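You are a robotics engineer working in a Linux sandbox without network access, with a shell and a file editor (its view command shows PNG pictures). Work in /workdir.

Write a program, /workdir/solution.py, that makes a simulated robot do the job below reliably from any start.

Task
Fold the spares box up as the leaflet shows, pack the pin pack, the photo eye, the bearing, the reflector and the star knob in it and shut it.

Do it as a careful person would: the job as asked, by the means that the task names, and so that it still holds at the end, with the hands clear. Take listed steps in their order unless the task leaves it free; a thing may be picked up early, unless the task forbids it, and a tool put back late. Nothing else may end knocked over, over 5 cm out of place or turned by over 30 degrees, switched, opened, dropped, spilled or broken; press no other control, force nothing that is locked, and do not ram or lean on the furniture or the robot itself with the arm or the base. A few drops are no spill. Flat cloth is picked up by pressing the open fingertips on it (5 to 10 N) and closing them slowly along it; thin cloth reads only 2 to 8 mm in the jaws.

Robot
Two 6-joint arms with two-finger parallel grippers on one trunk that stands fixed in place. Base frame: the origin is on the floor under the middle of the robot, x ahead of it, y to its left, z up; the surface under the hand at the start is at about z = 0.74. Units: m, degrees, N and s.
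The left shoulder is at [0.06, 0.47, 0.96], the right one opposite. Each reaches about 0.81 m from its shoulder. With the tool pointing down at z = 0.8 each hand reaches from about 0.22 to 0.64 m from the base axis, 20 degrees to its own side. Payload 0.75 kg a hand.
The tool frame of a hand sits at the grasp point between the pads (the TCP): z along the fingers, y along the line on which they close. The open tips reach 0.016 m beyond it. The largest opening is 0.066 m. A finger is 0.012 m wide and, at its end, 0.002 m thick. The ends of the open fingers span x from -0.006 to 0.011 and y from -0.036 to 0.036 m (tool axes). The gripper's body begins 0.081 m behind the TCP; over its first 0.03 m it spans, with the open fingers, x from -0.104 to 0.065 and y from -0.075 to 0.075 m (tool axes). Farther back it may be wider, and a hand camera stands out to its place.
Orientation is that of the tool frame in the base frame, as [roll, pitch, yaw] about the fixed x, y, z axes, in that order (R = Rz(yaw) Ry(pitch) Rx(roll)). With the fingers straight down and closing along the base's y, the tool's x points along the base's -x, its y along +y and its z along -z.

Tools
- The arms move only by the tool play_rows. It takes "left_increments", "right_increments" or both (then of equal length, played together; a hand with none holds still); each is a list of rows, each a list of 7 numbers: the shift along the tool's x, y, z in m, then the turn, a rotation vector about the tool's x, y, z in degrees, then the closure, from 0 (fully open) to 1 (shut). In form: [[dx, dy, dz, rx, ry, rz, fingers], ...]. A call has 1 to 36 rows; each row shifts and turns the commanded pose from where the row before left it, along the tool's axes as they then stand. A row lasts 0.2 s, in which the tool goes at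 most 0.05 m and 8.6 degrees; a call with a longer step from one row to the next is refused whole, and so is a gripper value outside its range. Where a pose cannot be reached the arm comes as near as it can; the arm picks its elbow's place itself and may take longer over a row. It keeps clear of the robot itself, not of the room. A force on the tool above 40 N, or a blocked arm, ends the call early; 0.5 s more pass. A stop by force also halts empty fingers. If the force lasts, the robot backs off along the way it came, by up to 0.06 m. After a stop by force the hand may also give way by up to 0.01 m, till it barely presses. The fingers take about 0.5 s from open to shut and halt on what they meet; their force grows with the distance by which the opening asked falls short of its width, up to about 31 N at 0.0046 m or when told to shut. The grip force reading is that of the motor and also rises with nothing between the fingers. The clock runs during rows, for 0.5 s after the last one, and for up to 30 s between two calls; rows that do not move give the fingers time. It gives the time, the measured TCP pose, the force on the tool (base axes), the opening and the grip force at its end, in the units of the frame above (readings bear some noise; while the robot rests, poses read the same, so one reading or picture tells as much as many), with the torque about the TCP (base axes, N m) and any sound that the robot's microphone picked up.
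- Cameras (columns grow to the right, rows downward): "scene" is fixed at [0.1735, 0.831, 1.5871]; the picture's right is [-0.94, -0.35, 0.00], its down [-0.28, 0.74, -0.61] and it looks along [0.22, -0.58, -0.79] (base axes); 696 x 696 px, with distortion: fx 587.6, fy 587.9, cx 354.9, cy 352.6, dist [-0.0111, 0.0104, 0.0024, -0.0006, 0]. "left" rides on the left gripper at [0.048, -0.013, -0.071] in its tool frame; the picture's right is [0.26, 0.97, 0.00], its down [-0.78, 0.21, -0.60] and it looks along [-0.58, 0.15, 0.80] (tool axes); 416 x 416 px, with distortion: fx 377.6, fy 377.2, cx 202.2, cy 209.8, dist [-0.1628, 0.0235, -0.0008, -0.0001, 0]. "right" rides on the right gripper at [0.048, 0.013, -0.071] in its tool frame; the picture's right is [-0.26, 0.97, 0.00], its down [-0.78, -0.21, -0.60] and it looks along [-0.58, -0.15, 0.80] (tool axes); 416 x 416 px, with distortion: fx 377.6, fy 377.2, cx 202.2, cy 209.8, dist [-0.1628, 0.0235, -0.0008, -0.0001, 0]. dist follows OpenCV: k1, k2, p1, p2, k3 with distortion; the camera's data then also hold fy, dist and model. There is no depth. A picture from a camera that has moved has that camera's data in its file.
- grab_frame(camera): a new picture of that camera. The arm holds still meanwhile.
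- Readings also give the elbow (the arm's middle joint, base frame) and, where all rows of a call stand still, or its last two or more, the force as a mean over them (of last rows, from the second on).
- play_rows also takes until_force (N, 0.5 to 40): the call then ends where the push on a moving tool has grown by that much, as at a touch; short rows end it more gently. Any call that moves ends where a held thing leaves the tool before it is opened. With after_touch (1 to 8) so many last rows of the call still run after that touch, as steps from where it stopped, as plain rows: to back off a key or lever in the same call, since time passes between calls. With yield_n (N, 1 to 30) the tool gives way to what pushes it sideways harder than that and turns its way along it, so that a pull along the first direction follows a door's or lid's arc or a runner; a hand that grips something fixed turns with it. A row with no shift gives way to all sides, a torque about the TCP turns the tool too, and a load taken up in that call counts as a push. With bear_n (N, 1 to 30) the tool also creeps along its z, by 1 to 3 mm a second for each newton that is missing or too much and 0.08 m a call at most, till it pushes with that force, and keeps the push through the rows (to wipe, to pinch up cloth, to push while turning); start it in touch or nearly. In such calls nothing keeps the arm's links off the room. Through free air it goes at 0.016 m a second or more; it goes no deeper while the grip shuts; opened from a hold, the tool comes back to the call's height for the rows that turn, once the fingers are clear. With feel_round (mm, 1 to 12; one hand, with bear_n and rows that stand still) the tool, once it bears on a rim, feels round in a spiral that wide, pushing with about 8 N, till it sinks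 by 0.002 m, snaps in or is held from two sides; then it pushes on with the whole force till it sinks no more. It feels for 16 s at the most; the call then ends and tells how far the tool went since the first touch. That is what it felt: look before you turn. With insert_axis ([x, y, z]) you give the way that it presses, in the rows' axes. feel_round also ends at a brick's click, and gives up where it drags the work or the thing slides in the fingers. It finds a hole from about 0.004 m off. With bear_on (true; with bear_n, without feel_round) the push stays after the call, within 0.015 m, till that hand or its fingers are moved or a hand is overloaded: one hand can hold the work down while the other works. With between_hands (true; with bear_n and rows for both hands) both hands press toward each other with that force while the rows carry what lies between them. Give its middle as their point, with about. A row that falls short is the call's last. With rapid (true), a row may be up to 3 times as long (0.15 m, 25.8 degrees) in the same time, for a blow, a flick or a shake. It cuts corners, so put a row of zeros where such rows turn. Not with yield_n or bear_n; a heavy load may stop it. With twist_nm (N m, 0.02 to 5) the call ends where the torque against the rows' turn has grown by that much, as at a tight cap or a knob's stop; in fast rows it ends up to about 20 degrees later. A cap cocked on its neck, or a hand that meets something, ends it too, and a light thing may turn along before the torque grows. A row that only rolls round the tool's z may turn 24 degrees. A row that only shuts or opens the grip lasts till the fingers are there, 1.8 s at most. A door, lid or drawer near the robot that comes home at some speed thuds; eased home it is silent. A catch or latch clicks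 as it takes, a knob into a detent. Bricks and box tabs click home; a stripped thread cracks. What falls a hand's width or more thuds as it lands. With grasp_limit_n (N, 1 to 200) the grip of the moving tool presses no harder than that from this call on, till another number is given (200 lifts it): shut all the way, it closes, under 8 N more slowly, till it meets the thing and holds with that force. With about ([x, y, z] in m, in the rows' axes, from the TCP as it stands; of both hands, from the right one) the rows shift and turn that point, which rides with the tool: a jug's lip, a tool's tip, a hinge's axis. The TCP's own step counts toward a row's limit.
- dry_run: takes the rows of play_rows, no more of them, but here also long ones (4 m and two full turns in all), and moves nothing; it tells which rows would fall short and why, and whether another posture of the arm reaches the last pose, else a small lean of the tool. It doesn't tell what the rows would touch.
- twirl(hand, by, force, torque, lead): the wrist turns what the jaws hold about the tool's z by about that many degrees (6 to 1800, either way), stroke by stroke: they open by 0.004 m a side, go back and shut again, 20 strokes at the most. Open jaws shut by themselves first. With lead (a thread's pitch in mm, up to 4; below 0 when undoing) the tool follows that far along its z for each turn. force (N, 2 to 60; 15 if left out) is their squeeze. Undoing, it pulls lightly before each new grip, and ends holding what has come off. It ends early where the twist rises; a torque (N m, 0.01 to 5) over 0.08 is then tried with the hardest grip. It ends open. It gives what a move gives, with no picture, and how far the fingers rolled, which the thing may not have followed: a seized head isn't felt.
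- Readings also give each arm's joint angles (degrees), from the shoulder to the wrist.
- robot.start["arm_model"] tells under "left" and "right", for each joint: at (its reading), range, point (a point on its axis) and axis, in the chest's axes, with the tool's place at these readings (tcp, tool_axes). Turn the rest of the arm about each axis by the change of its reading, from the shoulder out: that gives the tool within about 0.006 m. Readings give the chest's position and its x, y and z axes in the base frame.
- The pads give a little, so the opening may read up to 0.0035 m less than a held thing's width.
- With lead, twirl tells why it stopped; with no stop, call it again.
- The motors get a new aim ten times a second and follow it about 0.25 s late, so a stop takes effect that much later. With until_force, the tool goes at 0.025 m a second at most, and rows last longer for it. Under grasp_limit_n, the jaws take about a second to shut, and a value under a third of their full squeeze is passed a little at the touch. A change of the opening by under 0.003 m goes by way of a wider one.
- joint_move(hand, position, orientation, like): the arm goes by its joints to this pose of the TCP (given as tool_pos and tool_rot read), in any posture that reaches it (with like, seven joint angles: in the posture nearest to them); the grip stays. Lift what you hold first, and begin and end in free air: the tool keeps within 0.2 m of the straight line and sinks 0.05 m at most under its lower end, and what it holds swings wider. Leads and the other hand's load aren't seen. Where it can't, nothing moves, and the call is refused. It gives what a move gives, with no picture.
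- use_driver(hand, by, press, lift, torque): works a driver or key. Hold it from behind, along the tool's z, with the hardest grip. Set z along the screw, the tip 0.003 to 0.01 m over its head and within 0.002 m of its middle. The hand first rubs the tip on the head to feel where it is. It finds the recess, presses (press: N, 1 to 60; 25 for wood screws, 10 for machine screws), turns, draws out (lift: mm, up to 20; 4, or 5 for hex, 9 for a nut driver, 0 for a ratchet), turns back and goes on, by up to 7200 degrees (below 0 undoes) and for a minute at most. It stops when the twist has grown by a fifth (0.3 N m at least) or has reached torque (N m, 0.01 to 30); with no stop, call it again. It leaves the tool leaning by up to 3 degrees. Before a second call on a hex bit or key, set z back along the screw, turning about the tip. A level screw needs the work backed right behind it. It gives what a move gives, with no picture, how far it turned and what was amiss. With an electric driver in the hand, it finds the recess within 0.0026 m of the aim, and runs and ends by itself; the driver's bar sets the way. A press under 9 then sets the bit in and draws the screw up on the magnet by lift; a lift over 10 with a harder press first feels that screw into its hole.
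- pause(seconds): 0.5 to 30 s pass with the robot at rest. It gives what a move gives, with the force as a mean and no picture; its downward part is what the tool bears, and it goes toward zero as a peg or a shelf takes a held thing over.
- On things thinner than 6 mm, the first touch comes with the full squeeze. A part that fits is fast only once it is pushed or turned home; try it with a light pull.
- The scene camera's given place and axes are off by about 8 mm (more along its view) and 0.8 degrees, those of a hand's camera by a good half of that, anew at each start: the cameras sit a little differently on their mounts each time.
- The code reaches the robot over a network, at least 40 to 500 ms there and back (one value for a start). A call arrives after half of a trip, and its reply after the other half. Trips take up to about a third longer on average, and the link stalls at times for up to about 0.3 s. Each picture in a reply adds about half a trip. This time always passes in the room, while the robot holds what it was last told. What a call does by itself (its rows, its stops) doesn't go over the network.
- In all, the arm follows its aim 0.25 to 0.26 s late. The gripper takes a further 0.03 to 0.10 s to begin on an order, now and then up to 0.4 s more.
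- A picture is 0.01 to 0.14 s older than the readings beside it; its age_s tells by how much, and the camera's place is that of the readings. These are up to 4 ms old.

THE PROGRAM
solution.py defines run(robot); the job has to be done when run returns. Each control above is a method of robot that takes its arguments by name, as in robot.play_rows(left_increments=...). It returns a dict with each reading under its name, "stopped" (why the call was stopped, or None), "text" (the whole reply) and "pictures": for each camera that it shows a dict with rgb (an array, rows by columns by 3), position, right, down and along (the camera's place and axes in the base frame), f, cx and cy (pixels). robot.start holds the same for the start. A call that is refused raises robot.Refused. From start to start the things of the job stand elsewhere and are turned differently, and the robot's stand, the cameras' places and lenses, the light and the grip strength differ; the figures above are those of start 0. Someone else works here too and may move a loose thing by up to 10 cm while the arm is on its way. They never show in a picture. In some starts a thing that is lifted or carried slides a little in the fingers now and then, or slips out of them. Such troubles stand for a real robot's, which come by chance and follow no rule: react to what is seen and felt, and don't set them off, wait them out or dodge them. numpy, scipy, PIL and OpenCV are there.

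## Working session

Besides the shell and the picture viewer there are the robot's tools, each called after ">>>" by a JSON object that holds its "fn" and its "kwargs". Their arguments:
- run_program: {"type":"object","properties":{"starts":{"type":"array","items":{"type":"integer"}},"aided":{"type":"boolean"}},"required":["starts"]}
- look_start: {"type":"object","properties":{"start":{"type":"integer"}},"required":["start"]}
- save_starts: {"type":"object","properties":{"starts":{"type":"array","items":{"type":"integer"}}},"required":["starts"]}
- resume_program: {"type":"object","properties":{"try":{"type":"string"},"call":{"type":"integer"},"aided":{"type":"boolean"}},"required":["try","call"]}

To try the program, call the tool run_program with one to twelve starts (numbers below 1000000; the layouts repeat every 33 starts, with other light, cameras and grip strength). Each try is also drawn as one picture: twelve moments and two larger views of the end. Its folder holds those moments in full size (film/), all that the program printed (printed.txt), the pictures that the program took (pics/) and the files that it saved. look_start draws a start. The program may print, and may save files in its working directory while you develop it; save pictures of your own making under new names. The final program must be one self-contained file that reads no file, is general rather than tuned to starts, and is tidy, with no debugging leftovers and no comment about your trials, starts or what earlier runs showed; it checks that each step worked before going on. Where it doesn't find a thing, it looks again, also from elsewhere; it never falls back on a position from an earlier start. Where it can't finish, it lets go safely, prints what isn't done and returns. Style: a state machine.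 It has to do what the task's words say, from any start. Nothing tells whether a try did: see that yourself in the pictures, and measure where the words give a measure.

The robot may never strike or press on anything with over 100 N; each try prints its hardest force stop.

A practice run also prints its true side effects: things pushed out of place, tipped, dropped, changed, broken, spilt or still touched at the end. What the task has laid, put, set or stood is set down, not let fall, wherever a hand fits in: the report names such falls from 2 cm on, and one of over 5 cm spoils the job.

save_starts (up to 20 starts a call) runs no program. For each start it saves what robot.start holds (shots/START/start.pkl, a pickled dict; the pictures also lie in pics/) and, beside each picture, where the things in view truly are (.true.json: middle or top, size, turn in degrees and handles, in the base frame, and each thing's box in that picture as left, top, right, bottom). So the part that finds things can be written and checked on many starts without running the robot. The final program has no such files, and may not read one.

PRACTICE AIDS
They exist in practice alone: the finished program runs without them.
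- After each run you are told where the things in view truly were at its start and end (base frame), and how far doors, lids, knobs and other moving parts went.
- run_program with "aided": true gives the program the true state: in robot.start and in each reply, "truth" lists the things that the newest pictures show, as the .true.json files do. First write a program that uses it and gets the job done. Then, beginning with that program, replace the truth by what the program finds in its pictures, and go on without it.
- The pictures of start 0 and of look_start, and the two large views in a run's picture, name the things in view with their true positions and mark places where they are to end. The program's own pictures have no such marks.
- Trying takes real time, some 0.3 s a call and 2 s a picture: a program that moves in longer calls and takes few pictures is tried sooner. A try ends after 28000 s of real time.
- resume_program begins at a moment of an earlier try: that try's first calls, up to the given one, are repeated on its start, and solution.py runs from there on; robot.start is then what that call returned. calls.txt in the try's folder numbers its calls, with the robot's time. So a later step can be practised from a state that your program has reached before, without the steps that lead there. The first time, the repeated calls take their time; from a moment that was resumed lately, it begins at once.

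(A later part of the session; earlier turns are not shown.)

```bash
cd /workdir && cat lib/i_bench.py lib/h_parts.py
```

```text
# ---------------------------------------------------------------- knowing where things are, and getting about among them

AMPLE = 12.0


class Bench(Rig):
    """The robot at its table: it keeps track of the box and the parts, and moves the hands clear of them."""

    def __init__(self, robot):
        super().__init__(robot)
        view = self.belief.adopt(View('scene', robot.start['pictures']['scene']))
        self.table, self.parts, self.box_found = Table(view), spare_parts(), False
        self.home = {hand: self.rest_pose(hand, view.p) for hand in HANDS}
        self.unsure, self.stuck = {}, 0
        self.belief.expect_box(vec(400, 250, 0), 0)

    @property
    def box(self):
        return self.belief.box

    # ---- getting about

    @staticmethod
    def rest_pose(hand, eye):
        """A pose beside the shoulder in which the arm hides least of the table from the scene camera."""
        spots = Raster((230, -350), (650, 650), 50).points.reshape(-1, 3)
        sight = spots[:, None] + (eye - spots)[:, None] * np.arange(100, 620, 25)[:, None] / eye[2]

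        def cost(pose):
            joints, _, p, _ = chain(hand, inverse(hand, *pose))
            near = [distance_to_line(sight, a, b) < radius for a, b, radius in
                    ((joints[1], joints[2], 50), (joints[2], joints[3], 45), (joints[3], p, 95))]
            return np.any(near, 0).any(1).sum() + np.linalg.norm(p - vec(400, 100, 0)) / 100
        ways = [-MIRROR[hand] * a for a in range(-90, 136, 15)]
        return min(((SHOULDER[hand] + 260 * heading(a) + 5 * Z, tool(a)) for a in ways), key=cost)

    def obstacles(self, hand=None, box=None, without=None):
        """Points on all that a hand must keep clear of; with a hand named, on the other arm too.

        The box counts as it stands, unless another one is given in its stead or False leaves it out.
        """
        clouds = [self.table.leaflet] + ([self.arm[OTHER[hand]].cloud()] if hand else [vec(2000, 0, 0)[None]])
        clouds += [part.points() for part in self.parts if part.p is not None and part is not without]
        if box is not False and self.box_found:
            cloud = box_cloud(box or self.box)
            clouds.append(cloud[cloud[:, 2] > 8])
        return np.concatenate(clouds)

    def ease(self, hand, poses, cloud, gap=WIDEST, load=None):
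        """The least margin, in degrees of joint travel or millimetres of clearance, of some poses; at most AMPLE."""
        least = min([AMPLE] + [room(hand, *pose[:2]) for pose in poses])
        if least < 0:
            return least - AMPLE
        blocks = hand_blocks(gap) if load is None else np.r_[hand_blocks(gap), [load.block]]
        return min([least] + [clearance(hand, *pose[:2], blocks, cloud) for pose in poses])

    def travel(self, hand, p, R, gap=None, height=80.0):
        """Through free air: up, across by the joints and down again, as low as the things in the way allow."""
        arm, cloud, routes = self.arm[hand], self.obstacles(hand), []
        for rise, draw in product((0, 30, 70, 130), (0, 120)):
            ends = [raised(hand, at, axes, height + rise) for at, axes in ((arm.p, arm.R), (p, R))]
            if min(room(hand, *end) for end in ends) < 0:
                continue
            first, last = (inverse(hand, *end) for end in ends)
            route = []
            for t in np.linspace(0, 1, int(np.abs(last - first).max() / 7) + 2):
                at, axes = forward(hand, first + (last - first) * t)
                at = at + draw * sin(180 * t) * unit((SHOULDER[hand] - at) * (1, 1, 0))
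                route.append(raised(hand, at, axes, min(ends[0][0][2], ends[1][0][2])))
            spare = [clearance(hand, *pose, hand_blocks(max(arm.gap, gap or 0)) if arm.load is None else
                               np.r_[hand_blocks(arm.opening), [arm.load.block]], cloud)
                     if room(hand, *pose) > 0 else -100 for pose in route]
            routes.append((min(spare), route))
            if min(spare) > 8:
                break
        if not routes:
            raise Trouble(f'the {hand} hand has no way to {p.round()}')
        route = max(routes, key=lambda r: r[0])[1]
        self.move(**{hand: [to(*route[0]), to(gap=gap, push=0)] + [to(*pose) for pose in route[1:]] + [to(p, R)]},
                  stride=40, turn=8, free=True)

    def rest(self, *hands):
        for hand in hands:
            if np.linalg.norm(self.arm[hand].p - self.home[hand][0]) > 30:
                self.travel(hand, *self.home[hand], WIDEST, 120)

    def withdraw(self, hand):
        """Stops pushing, loosens the grip and draws the fingers back and up."""
        arm = self.arm[hand]
        if arm.p[2] > 190:
            return
        gap = min(WIDEST, arm.opening + 12) if arm.opening > 1 else 0
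        self.move(**{hand: [to(push=0), to(gap=gap), to(), to()]})
        p = arm.p - 35 * arm.R[:, 2]
        self.move(**{hand: [to(p), to(*raised(hand, p, arm.R, p[2] + 45))]}, stride=15, free=True)

    # ---- looking

    def doubt(self, names, *outcomes):
        """Notes that one crease or a tuple of them is being worked: the next look tries these outcomes, the likeliest first."""
        self.unsure[names] = [dict(zip(np.atleast_1d(names).tolist(), np.atleast_1d(angles))) for angles in outcomes]
        for name, angle in self.unsure[names][0].items():
            self.belief.expect_fold(name, angle, 7)

    def best_fit(self, prior, views, widest=40):
        """Fits the box; tries the other outcomes for the creases being worked, and other angles for any panel that is amiss."""
        def retry(folds):
            trial = prior.copy()
            for crease, angle in {**{crease: best.box.fold[crease] for crease in unsure}, **folds}.items():
                trial.expect_fold(crease, angle, 7)
            return trial.fit(views, widest)
        best, unsure = prior.copy().fit(views, widest), {name for outcomes in self.unsure.values() for name in outcomes[0]}
        for outcomes in self.unsure.values():
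            for outcome in outcomes[1:]:
                if (trial := retry(outcome)).merit > best.merit + 3:
                    best = trial
        for name in CREASES:
            panel, worked = NAMES.index(name), name in unsure
            if best.agreement() > 0.45 and (best.agreement(name) < 0.6 if worked else best.missed[panel] > max(8, best.matched[panel])):
                trial = retry({name: best.scan(views, name)})
                if trial.merit > best.merit + 8 and (worked or trial.matched[panel] > max(8, 1.5 * trial.missed[panel])):
                    best = trial
                    unsure.add(name)
        return best

    def believe(self, belief, views):
        self.belief, self.unsure = belief, {}
        for view in views:
            belief.place(view)

    def look(self, *cameras, shift=2.5, enough=0.5):
        """Fits the box to new pictures, and gives the first of them."""
        views = [self.picture(camera) for camera in cameras]
        self.belief.expect_box(shift=shift, turn=shift / 2.5)
        self.belief.loosen_folds(1.0)
        best = self.best_fit(self.belief, views)
        if best.agreement() < enough and 'scene' not in cameras:
            views.append(self.picture('scene'))
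            best = self.best_fit(self.belief, views)
        if best.agreement() < enough:
            raise Trouble('the box is not as it was')
        self.believe(best, views)
        return views[0]

    def find_box(self, view):
        """Searches a whole scene picture for the box."""
        trials = []
        for box in search_box(view, self.box, range(-180, 180, 4))[:3]:
            trial = self.belief.copy()
            trial.expect_box(box.p, box.yaw, 60, 5)
            trial.loosen_folds(2.0)
            trials.append(self.best_fit(trial, [view], 14))
            if trials[-1].agreement() > 0.65:
                break
        best = max(trials, key=lambda belief: belief.merit, default=None)
        if best is None or best.agreement() < 0.45:
            raise Trouble('the box is not to be seen')
        self.believe(best, [view])
        self.box_found = True

    def sight_box(self, hand):
        """Fits the box to a hand's picture, however far off that hand's readings may be; tells whether that worked."""
        view, trial = self.picture(hand), self.belief.copy()
        for box in search_box(view, trial.box, trial.box.yaw + np.arange(-9, 10, 3))[:1]:
            trial.take_in(view, box)
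        if trial.fit([view], 20).agreement() < 0.65 or trial.matched.sum() < 60:
            return False
        self.believe(trial, [view])
        self.arm[hand].settle()
        return True

    def viewpoints(self, hand, target, distances):
        """Free poses from which the hand camera sees a spot: distance, pose and wrist angles."""
        cloud, azimuth, found = self.obstacles(hand), bearing(target - SHOULDER[hand]), []
        for distance, swing, elevation, spin in product(distances, (0, -30, 30, -60, 60), (60, 45, 33), (0, -40, 40, -80, 80)):
            p, R = self.aimed(hand, target, distance, azimuth + swing, elevation, spin)
            if 240 < p[0] < 540 and p[2] > 85 and -R[2, 2] > cos(40) and self.ease(hand, [(p, R)], cloud) > 10:
                wrist = inverse(hand, p, R)[3:]
                if abs(wrist[2]) < 100:
                    found.append((distance, (p, R), wrist))
        return found

    def find_parts(self, view):
        """Looks all over the table in a picture for the parts that are neither packed nor out of its sight."""
        def in_sight(points):
            uv = view.project(points)
            return view.inside(uv, 8) & (sample(cv2.dilate(view.arms, disc(8)), uv) < 0.5)

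        def allowed(points):
            leaflet = np.interp(points[..., 1], *self.table.front.T[1::-1], left=1e3, right=1e3) if len(self.table.front) else 1e3
            return (self.table.margin(points) > 0) & (points[..., 0] < np.minimum(leaflet, 760)) & in_sight(points)
        for part in self.parts:
            if part.packed or (part.p is not None and (not in_sight(part.points()).all() or part.spot(view, 20))):
                continue
            likeness, p, yaw = part.find(view, vec(450, 80, 0), 560, allowed)
            if likeness > (0.5 if part.p is None else 0.6):
                part.p, part.yaw = p, yaw

    def seek(self, part, hand):
        """Looks for a part from farther off, all round where it was."""
        for _, pose, _ in sorted(self.viewpoints(hand, part.p, (260, 330)), key=lambda option: -option[1][0][2])[:4:3]:
            self.travel(hand, *pose, WIDEST)
            if part.spot(self.picture(hand), 130):
                part.packed = part.packed and np.abs(self.box.local(part.p)).max() < 85
                return
        part.p, part.packed = None, False
        raise Trouble(f'the {part.name} is not where it was')

    def hunt_parts(self):
        """Looks over the table with both hand cameras till every part has been seen."""
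        for hand, x, y in (('right', 420, -200), ('right', 420, 0), ('left', 480, 200), ('right', 580, -150), ('left', 420, 450)):
            if all(part.p is not None for part in self.parts):
                return
            self.rest(OTHER[hand])
            options = self.viewpoints(hand, vec(x, y, 0), (330, 400))
            if options:
                self.travel(hand, *max(options, key=lambda o: o[1][0][2])[1], WIDEST)
                self.find_parts(self.picture(hand))
        if any(part.p is None for part in self.parts):
            raise Trouble('a part is not to be found')


# ---------------------------------------------------------------- the spare parts

WHITE, PRINT, BLUE, YELLOW, RED = (215, 215, 210), (165, 165, 162), (45, 80, 160), (205, 170, 25), (185, 30, 30)
ORANGE, STEEL, BLACK, BRASS = (175, 75, 55), (125, 125, 125), (55, 55, 55), (200, 160, 75)


def oblong(first, last, width):
    return np.array([(first, -width / 2, 0), (last, -width / 2, 0), (last, width / 2, 0), (first, width / 2, 0)], float)


def circle(diameter):
    return np.array([diameter / 2 * heading(a) for a in range(0, 360, 15)])


def traits(rgb):
    """Brightness, redness and yellowness, in a measure that the strength of the light only shifts."""
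    red, green, blue = np.moveaxis(np.log(np.asarray(rgb, np.float32) + 20), -1, 0)
    return np.stack([(red + green + blue) / 3, red - green, 0.6 * (green - blue)], -1)


def dull_glare(picture, radius):
    """Paints over the glare and the print within each patch of glossy yellow."""
    red, green, blue = cv2.split(picture)
    yellow = (green > 1.9 * blue + 20) & (red > green)
    pale = (green > blue + 35) & (np.abs(red - green) < 0.07 * red) & (green > 200)
    count, labels = cv2.connectedComponents(cv2.morphologyEx((yellow | pale).astype(np.uint8), cv2.MORPH_CLOSE, disc(radius)))
    for patch in (labels == label for label in range(1, count)):
        if (patch & yellow).sum() > 4 * radius ** 2:
            hull = cv2.fillConvexPoly(np.zeros(patch.shape, np.uint8), cv2.convexHull(cv2.findNonZero(patch.astype(np.uint8))), 1)
            picture[(hull > 0) & ~yellow] = np.percentile(picture[patch & yellow], 70, 0)


class Part:
    """A part: its outline, its looks (layers of outline, foot, top and colour), how it is gripped and where it goes.

    It is gripped across its own y axis. period is the turn after which it looks the same, 0 for a round part.
    """

    def __init__(self, name, outline, height, period, width, level, berth, tint, layers):
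        self.name, self.outline, self.height, self.period = name, outline, height, period
        self.width, self.level, self.berth, self.tint, self.layers = width, level, berth, tint, layers
        self.p, self.yaw, self.packed = None, 0.0, False
        length, breadth = outline[:, :2].max(0)
        self.block = np.array([(-length, -breadth, level - height), (length, breadth, level)])

    def points(self, p=None, yaw=None):
        """Points round the part's top."""
        p, yaw = (self.p, self.yaw) if p is None else (p, yaw)
        ring = np.concatenate([corner + np.arange(0, length, 12)[:, None] * along
                               for corner, along, length, _ in zip(*sides_of(self.outline[:, :2]))])
        return p + np.c_[ring, np.full(len(ring), self.height)] @ rot(yaw * Z).T

    def sketch(self, view, p, yaw, window, ground):
        """How the part would look on a raster, and the cells that it and a margin round it cover."""
        picture = np.zeros(window.points.shape, np.float32) + ground
        covered = np.zeros(window.points.shape[:2], np.float32)
        for outline, foot, top, colour in self.layers:
            flat = p + outline @ rot(yaw * Z).T
            for solid, shade in ((np.r_[flat + foot * Z, flat + top * Z], 0.62), (flat + top * Z, 1.0)):
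                cells = window.shadow(view, [solid])
                picture[cells > 0] = shade * vec(*colour)
                covered = np.maximum(covered, cells)
        return picture, cv2.dilate(covered, disc(int(7 / window.step)))

    def match(self, view, p, reach, step, yaws, allowed=None):
        """The likeness (up to 1), place and heading of the best match within reach of p."""
        level = p[2] + self.layers[-1][2]
        area, window = around(p, reach, step, level), around(p, np.abs(self.outline).max() + 22, step, level)
        rim = len(window.points) // 2 * step
        whole = Raster(area.low - rim, area.points[-1, -1, :2] + rim, step, level)
        picture = whole.of(view, view.soft)
        seen = picture.any(2) & (whole.of(view, view.arms) < 0.5)
        if seen.sum() < 100:
            return 0.0, p, self.yaw
        picture[~seen] = ground = np.median(picture[seen], 0)
        if self.tint == YELLOW:
            dull_glare(picture, int(5 / step))
        picture = traits(picture) - traits(ground)
        energy, open_cells = (picture ** 2).sum(2), 1 if allowed is None else allowed(area.points)
        hue = (traits(self.tint) - traits(ground)) * np.float32((1, 0, 0) if self.tint == BLACK else (0, 1, 1))
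        tint = picture @ (hue / (hue @ hue))
        found = []
        for yaw in yaws:
            drawn, mask = self.sketch(view, p, yaw, window, ground)
            sketch = traits(cv2.GaussianBlur(drawn, (0, 0), 0.8))
            sketch = (sketch - sketch[mask > 0].mean(0)) * mask[..., None]
            sums = [cv2.matchTemplate(image, mask, cv2.TM_CCORR) for image in (energy, *cv2.split(picture))]
            spread = np.maximum(sums[0] - sum(s ** 2 for s in sums[1:]) / mask.sum(), 0.35 * (sketch ** 2).sum())
            likeness = cv2.matchTemplate(picture, sketch, cv2.TM_CCORR) / np.sqrt(spread * (sketch ** 2).sum())
            tinted = cv2.erode((np.abs(drawn - self.tint).sum(2) < 60).astype(np.float32), disc(int(1.5 / step)))
            likeness *= np.clip(cv2.matchTemplate(tint, tinted, cv2.TM_CCORR) / max(tinted.sum(), 1) / 0.4, 0, 1)
            found.append((*peak_of(likeness * open_cells, area), yaw))
        likeness, place, yaw = max(found, key=lambda f: f[0])
        return likeness, place + p[2] * Z, yaw

    def find(self, view, p, reach, allowed=None):
        """A coarse search, then a fine one."""
        _, p, yaw = self.match(view, p, reach, 2.5, np.arange(0, max(self.period, 1), 15), allowed)
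        return self.match(view, p, 6, 1.0, yaw + np.arange(-10, 11, 2) if self.period else [0.0])

    def spot(self, view, reach):
        """Looks for the part near where it was; notes its place if it is there."""
        likeness, p, yaw = self.find(view, self.p, reach)
        if likeness > 0.5:
            self.p, self.yaw = p, yaw
        return likeness > 0.5


def spare_parts():
    """The parts, in the order in which they are packed. Berths are in the box's axes, with each part along its y."""
    return [
        Part('pin pack', oblong(-45, 45, 28), 22, 360, 28, 6, (-48, 0), BLUE,
             [(oblong(-45, 45, 28), 0, 22, WHITE), (oblong(-28, 41, 12), 22, 22, PRINT), (oblong(-45, -32, 28), 22, 22, BLUE)]),
        Part('photo eye', oblong(-35, 35, 30), 20, 180, 30, 6, (-6, -22), YELLOW, [(oblong(-23, 23, 30), 0, 20, YELLOW)]),
        Part('bearing', circle(40), 17, 0, 40, 5, (41, -30), ORANGE,
             [(circle(40), 0, 17, STEEL), (circle(35), 17, 17, ORANGE), (circle(23), 17, 17, STEEL), (circle(17), 17, 17, BLACK)]),
        Part('reflector', oblong(-25, 25, 36), 16, 180, 36, 5, (43, 27), RED,
             [(oblong(-25, 25, 36), 0, 15, WHITE), (oblong(-22, 22, 30), 16, 16, RED)]),
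        Part('star knob', circle(40), 24, 0, 36, 5, (-4, 37), BLACK,
             [(circle(37), 0, 12, BLACK), (circle(18), 12, 24, BLACK), (circle(11), 24, 24, BRASS)]),
    ]
```

```bash
cd /workdir && cat lib/a_geo.py lib/d_est.py
```

```text
import copy
import re
from collections import Counter, namedtuple
from itertools import product

import cv2
import numpy as np
from scipy.spatial.transform import Rotation

# Lengths are in millimetres and angles in degrees; heights count from the table top.
TABLE_HEIGHT = 740.0
X, Y, Z = np.eye(3)


# ---------------------------------------------------------------- geometry

def vec(*values):
    return np.array(values, float)


def unit(v):
    return np.asarray(v, float) / np.linalg.norm(v)


def rot(v):
    """The rotation matrix of a rotation vector."""
    return cv2.Rodrigues(np.radians(np.asarray(v, float)))[0]


def rotvec(R):
    return Rotation.from_matrix(R).as_rotvec(degrees=True)


def heading(a):
    return vec(np.cos(np.radians(a)), np.sin(np.radians(a)), 0)


def bearing(v):
    return np.degrees(np.arctan2(v[1], v[0]))


def wrap(a, period=360):
    return (a + period / 2) % period - period / 2


def sin(a):
    return np.sin(np.radians(a))


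def cos(a):
    return np.cos(np.radians(a))


def from_metres(p):
    return np.array(p, float) * 1000 - TABLE_HEIGHT * Z


def to_metres(p):
    return [float(v) for v in (p + TABLE_HEIGHT * Z) / 1000]


def tool(yaw, lean=0, towards=0):
    """Fingers down with the hand camera looking towards the heading yaw; the tips then swing by lean towards a heading."""
    return rot(-lean * heading(towards + 90)) @ rot(yaw * Z) @ np.diag([-1., 1, -1])


# ---------------------------------------------------------------- arm kinematics (poses are those of the fingertips)

HANDS = ('left', 'right')
OTHER = {'left': 'right', 'right': 'left'}
MIRROR = {'left': -1, 'right': 1}
SHOULDER = {'left': vec(60, 470, 220), 'right': vec(60, -470, 220)}
UPPER_ARM, FOREARM, HAND_LENGTH, BEND = 305.9, 300.0, 215.7, 11.31
TIP_BEYOND_TCP = 16.0


def chain(hand, q):
    """Points on the six joint axes, the axes, and the pose of the fingertips."""
    m = MIRROR[hand]
    waist = rot(m * q[0] * Z)
    fore = waist @ rot((q[1] + q[2]) * Y)
    rolled = fore @ rot(m * q[3] * Z)
    R = rolled @ rot(q[4] * Y) @ rot(m * q[5] * Z)
    elbow = SHOULDER[hand] + UPPER_ARM * (waist @ rot((q[1] + BEND) * Y))[:, 2]
    wrist = elbow + FOREARM * fore[:, 2]
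    points = np.array([SHOULDER[hand], SHOULDER[hand], elbow, wrist, wrist, wrist])
    axes = np.array([m * Z, waist[:, 1], waist[:, 1], m * fore[:, 2], rolled[:, 1], m * R[:, 2]])
    return points, axes, wrist + HAND_LENGTH * R[:, 2], R


def forward(hand, q):
    return chain(hand, q)[2:]


def jacobian(hand, q):
    """Shift of the tips (mm) and turn of the hand (degrees) for one degree of each joint."""
    points, axes, p, _ = chain(hand, q)
    return np.radians(np.cross(axes, p - points)).T, axes.T


def inverse(hand, p, R):
    """The six joint angles of a pose, or None where the arm is too short or too long."""
    m = MIRROR[hand]
    w = p - HAND_LENGTH * R[:, 2] - SHOULDER[hand]
    d = np.linalg.norm(w)
    if not 10 < d < UPPER_ARM + FOREARM - 0.1:
        return None
    slope = np.degrees(np.arccos(w[2] / d))
    a = slope - np.degrees(np.arccos((UPPER_ARM ** 2 + d * d - FOREARM ** 2) / (2 * UPPER_ARM * d)))
    b = slope + np.degrees(np.arccos((FOREARM ** 2 + d * d - UPPER_ARM ** 2) / (2 * FOREARM * d)))
    M = (rot(bearing(w) * Z) @ rot(b * Y)).T @ R
    return vec(m * bearing(w), a - BEND, b - a + BEND, m * bearing(M[:, 2]),
               np.degrees(np.arccos(np.clip(M[2, 2], -1, 1))), m * bearing([-M[2, 0], M[2, 1]]))


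def room(hand, p, R):
    """How many degrees a pose leaves before the nearest joint limit or straight joint (below 0: out of reach)."""
    q = inverse(hand, p, R)
    if q is None:
        return -10 - abs(np.linalg.norm(p - HAND_LENGTH * R[:, 2] - SHOULDER[hand]) - UPPER_ARM - FOREARM)
    return min((q - vec(-175, -104, 20, -175, 6, -175)).min(), (vec(175, 70, 178, 175, 126, 175) - q).min())


BODY_FRONT, BODY_TOP, PLATFORM_EDGE, LINK_RADIUS = 177.0, 185.0, 157.0, 35.0
CORNERS = np.array(list(product((0, 1), repeat=3)))


def hand_blocks(gap):
    """Blocks (lowest and highest corner, in tool axes from the fingertips) that hold the fingers, gripper and camera."""
    half = gap / 2
    return np.array([((-6, -half - 8, -14), (11, half + 8, 0)), ((-8, -half - 19, -40), (11, half + 19, -14)),
                     ((-12, -0.6 * half - 30, -97), (12, 0.6 * half + 30, -40)), ((-25, -75, -135), (25, 75, -97)),
                     ((-104, -27, -150), (-25, 27, -100)), ((25, -32, -110), (65, 32, -73)), ((-35, -35, -230), (35, 35, -135))])


def block_corners(blocks, p, R):
    return p + (blocks[:, :1] + CORNERS * (blocks[:, 1:] - blocks[:, :1])) @ R.T


def distance_to_line(points, start, end):
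    way = end - start
    along = np.clip((points - start) @ way / (way @ way), 0, 1)
    return np.linalg.norm(points - start - along[..., None] * way, axis=-1)


def clearance(hand, p, R, blocks, cloud):
    """How far a reachable pose keeps hand and forearm from a cloud of points, the robot's body and the table."""
    corners = block_corners(blocks, p, R)
    body = np.maximum(corners[..., 0] - BODY_FRONT, corners[..., 2] - BODY_TOP).min()
    local = ((cloud - p) @ R)[:, None]
    things = np.linalg.norm(np.maximum(0, np.maximum(blocks[:, 0] - local, local - blocks[:, 1])), axis=2).min()
    elbow, wrist = chain(hand, inverse(hand, p, R))[0][2:4]
    return min(body, corners[3:7, :, 2].min(), things - 3, distance_to_line(cloud, elbow, wrist).min() - LINK_RADIUS)


# ---------------------------------------------------------------- what is known of the arms, the cameras and the box

OFFSET = {'left': slice(0, 6), 'right': slice(18, 24)}
PLAY = {'left': slice(6, 12), 'right': slice(24, 30)}
MOUNT = {'left': slice(12, 18), 'right': slice(30, 36), 'scene': slice(36, 42)}
STAND, FOLDS = slice(42, 48), slice(48, 62)
OFFSET_SPREAD, PLAY_SPREAD = vec(0.8, 0.4, 0.5, 2.5, 1.5, 2), vec(0.08, 0.08, 0.1, 0.25, 0.25, 0.2)


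def read_pose(readings, hand):
    R = Rotation.from_euler('xyz', readings[hand + '_tool_rot'], degrees=True).as_matrix()
    return from_metres(readings[hand + '_tool_pos']) + TIP_BEYOND_TCP * R[:, 2], R


class Belief:
    """A Kalman filter over the joints' offsets and play, the cameras' mounts, the box's place and its creases."""

    def __init__(self, start):
        arm = np.r_[OFFSET_SPREAD, PLAY_SPREAD, 4, 4, 4, 0.4, 0.4, 0.4]
        self.x = np.zeros(FOLDS.stop)
        self.P = np.diag(np.r_[arm, arm, 7, 7, 9, 0.7, 0.7, 0.7, 10, 10, 0.1, 0.05, 0.05, 3, np.full(len(CREASES), 0.2)] ** 2)
        self.matched = self.missed = np.zeros(len(NAMES))
        self.seat = {}
        for hand in HANDS:
            p, R = read_pose(start, hand)
            view = View(hand, start['pictures'][hand])
            self.seat[hand] = (view.p - p) @ R, R.T @ view.R

    def copy(self):
        twin = copy.copy(self)
        twin.x, twin.P = self.x.copy(), self.P.copy()
        return twin

    @property
    def box(self):
        stand = self.x[STAND]
        return Box(stand[:3], rot(stand[3:] * (1, 1, 0)) @ rot(stand[5] * Z), dict(zip(CREASES, self.x[FOLDS])))

    def offsets(self, hand):
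        return self.x[OFFSET[hand]] + self.x[PLAY[hand]]

    def reset(self, where, mean, spread):
        self.x[where] = mean
        self.P[where, :] = self.P[:, where] = 0
        index = np.arange(len(self.x))[where]
        self.P[index, index] = np.square(spread)

    def expect_box(self, p=None, yaw=None, shift=5.0, turn=2.0, tilt=0.3):
        """The box may have moved: take it to stand about here, on the table."""
        p = self.box.p if p is None else p
        yaw = self.x[STAND][5] if yaw is None else yaw
        self.reset(STAND, [p[0], p[1], 0, 0, 0, yaw], [shift, shift, 0.1 + tilt, tilt, tilt, turn])

    def expect_fold(self, name, angle=None, spread=5.0):
        index = FOLDS.start + CREASES.index(name)
        self.reset(index, self.x[index] if angle is None else angle, spread)

    def loosen_folds(self, spread):
        """Creases that have been bent creep a little."""
        index = FOLDS.start + np.flatnonzero(np.abs(self.x[FOLDS]) > 3)
        self.P[index, index] += spread ** 2

    def agreement(self, crease=None):
        """The share of the expected borders that the last fit found, of the whole box or beyond a crease."""
        panels = slice(None) if crease is None else CARRIES[:, CREASES.index(crease)]
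        return self.matched[panels].sum() / (self.matched[panels].sum() + self.missed[panels].sum() + 5)

    @property
    def merit(self):
        return self.matched.sum() - self.missed.sum() / 2

    def adopt(self, view):
        """Notes the joint readings behind a new picture."""
        view.given = view.p, view.R
        if view.camera in HANDS:
            at, axes = self.seat[view.camera]
            R = view.R @ axes.T
            view.joints = inverse(view.camera, view.p - R @ at, R)
            self.reset(PLAY[view.camera], 0, PLAY_SPREAD)
        self.place(view)
        return view

    def place(self, view):
        """Puts a view's camera where it is believed to have been."""
        mount = self.x[MOUNT[view.camera]]
        if view.camera == 'scene':
            view.p, view.R = view.given[0] + mount[:3], rot(mount[3:]) @ view.given[1]
        else:
            at, axes = self.seat[view.camera]
            view.chain = chain(view.camera, view.joints + self.offsets(view.camera))
            p, R = view.chain[2:]
            view.p, view.R = p + R @ (at + mount[:3]), R @ rot(mount[3:]) @ axes

    def camera_columns(self, view, points, slopes, on_hand=False):
        """How the state moves fixed points (or points that ride on the hand) across a picture."""
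        J = np.zeros((len(points), len(self.x)))
        mount = -rigid_columns(slopes, points, view.p)
        if view.camera in HANDS:
            pivots, axes, _, R = view.chain
            mount = np.c_[mount[:, :3] @ R, mount[:, 3:] @ R]
            if not on_hand:
                turns = np.radians(np.cross(points[:, None] - pivots, slopes[:, None]))
                J[:, OFFSET[view.camera]] = J[:, PLAY[view.camera]] = -(turns * axes).sum(2)
        J[:, MOUNT[view.camera]] = mount
        return J

    def rim_columns(self, view, points, across, panel):
        box = self.box
        slopes = pixel_slopes(view, points, across)
        J = self.camera_columns(view, points, slopes)
        J[:, STAND] = rigid_columns(slopes, points, box.p)
        frames = box.frames()
        for k, name in enumerate(CREASES):
            (R, t), (_, at, out, _) = frames[name], PANELS[name]
            turn = np.radians(np.cross(points - t - R @ vec(*at, 0), slopes)) @ R @ vec(out[1], -out[0], 0)
            J[:, FOLDS.start + k] = turn * CARRIES[panel, k]
        return J

    def observe(self, J, miss, spread):
        gain = self.P @ J.T @ np.linalg.inv(J @ self.P @ J.T + np.eye(len(J)) * spread ** 2)
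        self.x += gain @ miss
        self.P -= gain @ J @ self.P

    def fit_fingertips(self, view, opening):
        """Finds the camera's shift on its mount from the corners of the open fingertips, where they stand out."""
        p, R = view.chain[2:]
        m = -MIRROR[view.camera]
        corners = np.array([p + R @ vec(7.5, side * m * (opening / 2 + 1), 0) for side in (-1, 1)])
        window = np.stack(np.meshgrid(*[np.arange(-55, 55, 0.5)] * 2), -1)
        misses = []
        for uv, way in zip(view.project(corners), (unit((0.8 * m, -0.6)), unit((-0.15 * m, -1)))):
            light = sample(view.soft.sum(2), window + uv)
            _, labels, stats, _ = cv2.connectedComponentsWithStats((light < np.percentile(light, [3, 60]).mean()).astype(np.uint8))
            if len(stats) < 2:
                return
            finger = window[labels == 1 + stats[1:, cv2.CC_STAT_AREA].argmax()]
            misses.append(finger[finger @ way > (finger @ way).max() - 0.4].mean(0))
        points, across = np.repeat(corners, 2, 0), np.tile(np.eye(2), (2, 1))
        J = self.camera_columns(view, points, pixel_slopes(view, points, across), on_hand=True)
        miss = np.ravel(misses)
        if miss @ np.linalg.solve(J @ self.P @ J.T + np.eye(4) * 6, miss) < 22:
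            self.observe(J, miss, 2.0)
            self.place(view)

    def take_in(self, view, seen):
        """Takes in a rough sighting: the box as it seems to stand in this view."""
        spots = [(x, y) for x in (-70, 70) for y in (-70, 70)]
        aim = self.box.local(view.at_height(view.centre, 0))
        points, apparent = (np.repeat([box.at(aim[0] + x, aim[1] + y) for x, y in spots], 2, 0) for box in (self.box, seen))
        across = np.tile(np.eye(2), (len(spots), 1))
        miss = ((view.project(apparent) - view.project(points)) * across).sum(1)
        self.observe(self.rim_columns(view, points, across, np.zeros(len(points), int)), miss, 14.0)
        self.place(view)

    def fit(self, views, widest=40):
        """Fits the box's borders to the views, and counts by panel the border points that match and that do not."""
        prior, weight = self.x.copy(), np.linalg.inv(self.P)
        self.matched = self.missed = np.zeros(len(NAMES))
        for limit in [r for r in (40, 30, 20, 14, 9, 6, 4) if r <= widest] + [3, 3]:
            borders = [border for view in views if (border := self.borders(view, limit))]
            if not borders:
                self.x = prior
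                return self
            J, miss, reach, found, hidden, panel = map(np.concatenate, zip(*borders))
            scale, step = np.maximum(reach / 5, 0.7), np.zeros(len(prior))
            for soften in (3, 2, 1, 1):
                w = found / (1 + ((miss - J @ step) / (soften * scale)) ** 2) / (3 * scale) ** 2
                H = J.T @ (J * w[:, None]) + weight
                step = np.linalg.solve(H, J.T @ (w * miss) - weight @ (self.x - prior))
            self.x += step
        self.P = np.linalg.inv(H)
        good = found & (np.abs(miss - J @ step) < 1.5)
        self.matched, self.missed = (np.bincount(panel[which], minlength=len(NAMES)) for which in (good, ~good & ~hidden))
        return self

    def scan(self, views, name):
        """The angle of a crease at which most borders fall near real ones, with all else as it is."""
        def merit(angle):
            total = 0
            for view in views:
                rim = visible_rim(box.but({name: angle}), view)
                if len(rim.uv):
                    reach = np.maximum(2.5 * view.focal[0] / np.linalg.norm(rim.points - view.p, axis=1), 2)
                    _, found, hidden = find_borders(view, rim, reach)
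                    total += found.sum() - (~found & ~hidden).sum() / 2
            return total
        box = self.box
        for view in views:
            self.place(view)
        return max(range(-60 if 'ear' in name else 0, 130, 5), key=merit)

    def borders(self, view, limit):
        self.place(view)
        rim = visible_rim(self.box, view)
        if len(rim.uv) == 0:
            return None
        J = self.rim_columns(view, rim.points, rim.across, rim.panel)
        reach = np.clip(2.5 * np.sqrt(((J @ self.P) * J).sum(1)), 3, limit)
        offset, found, hidden = find_borders(view, rim, reach)
        return J, offset * found, reach, found, hidden, rim.panel
```

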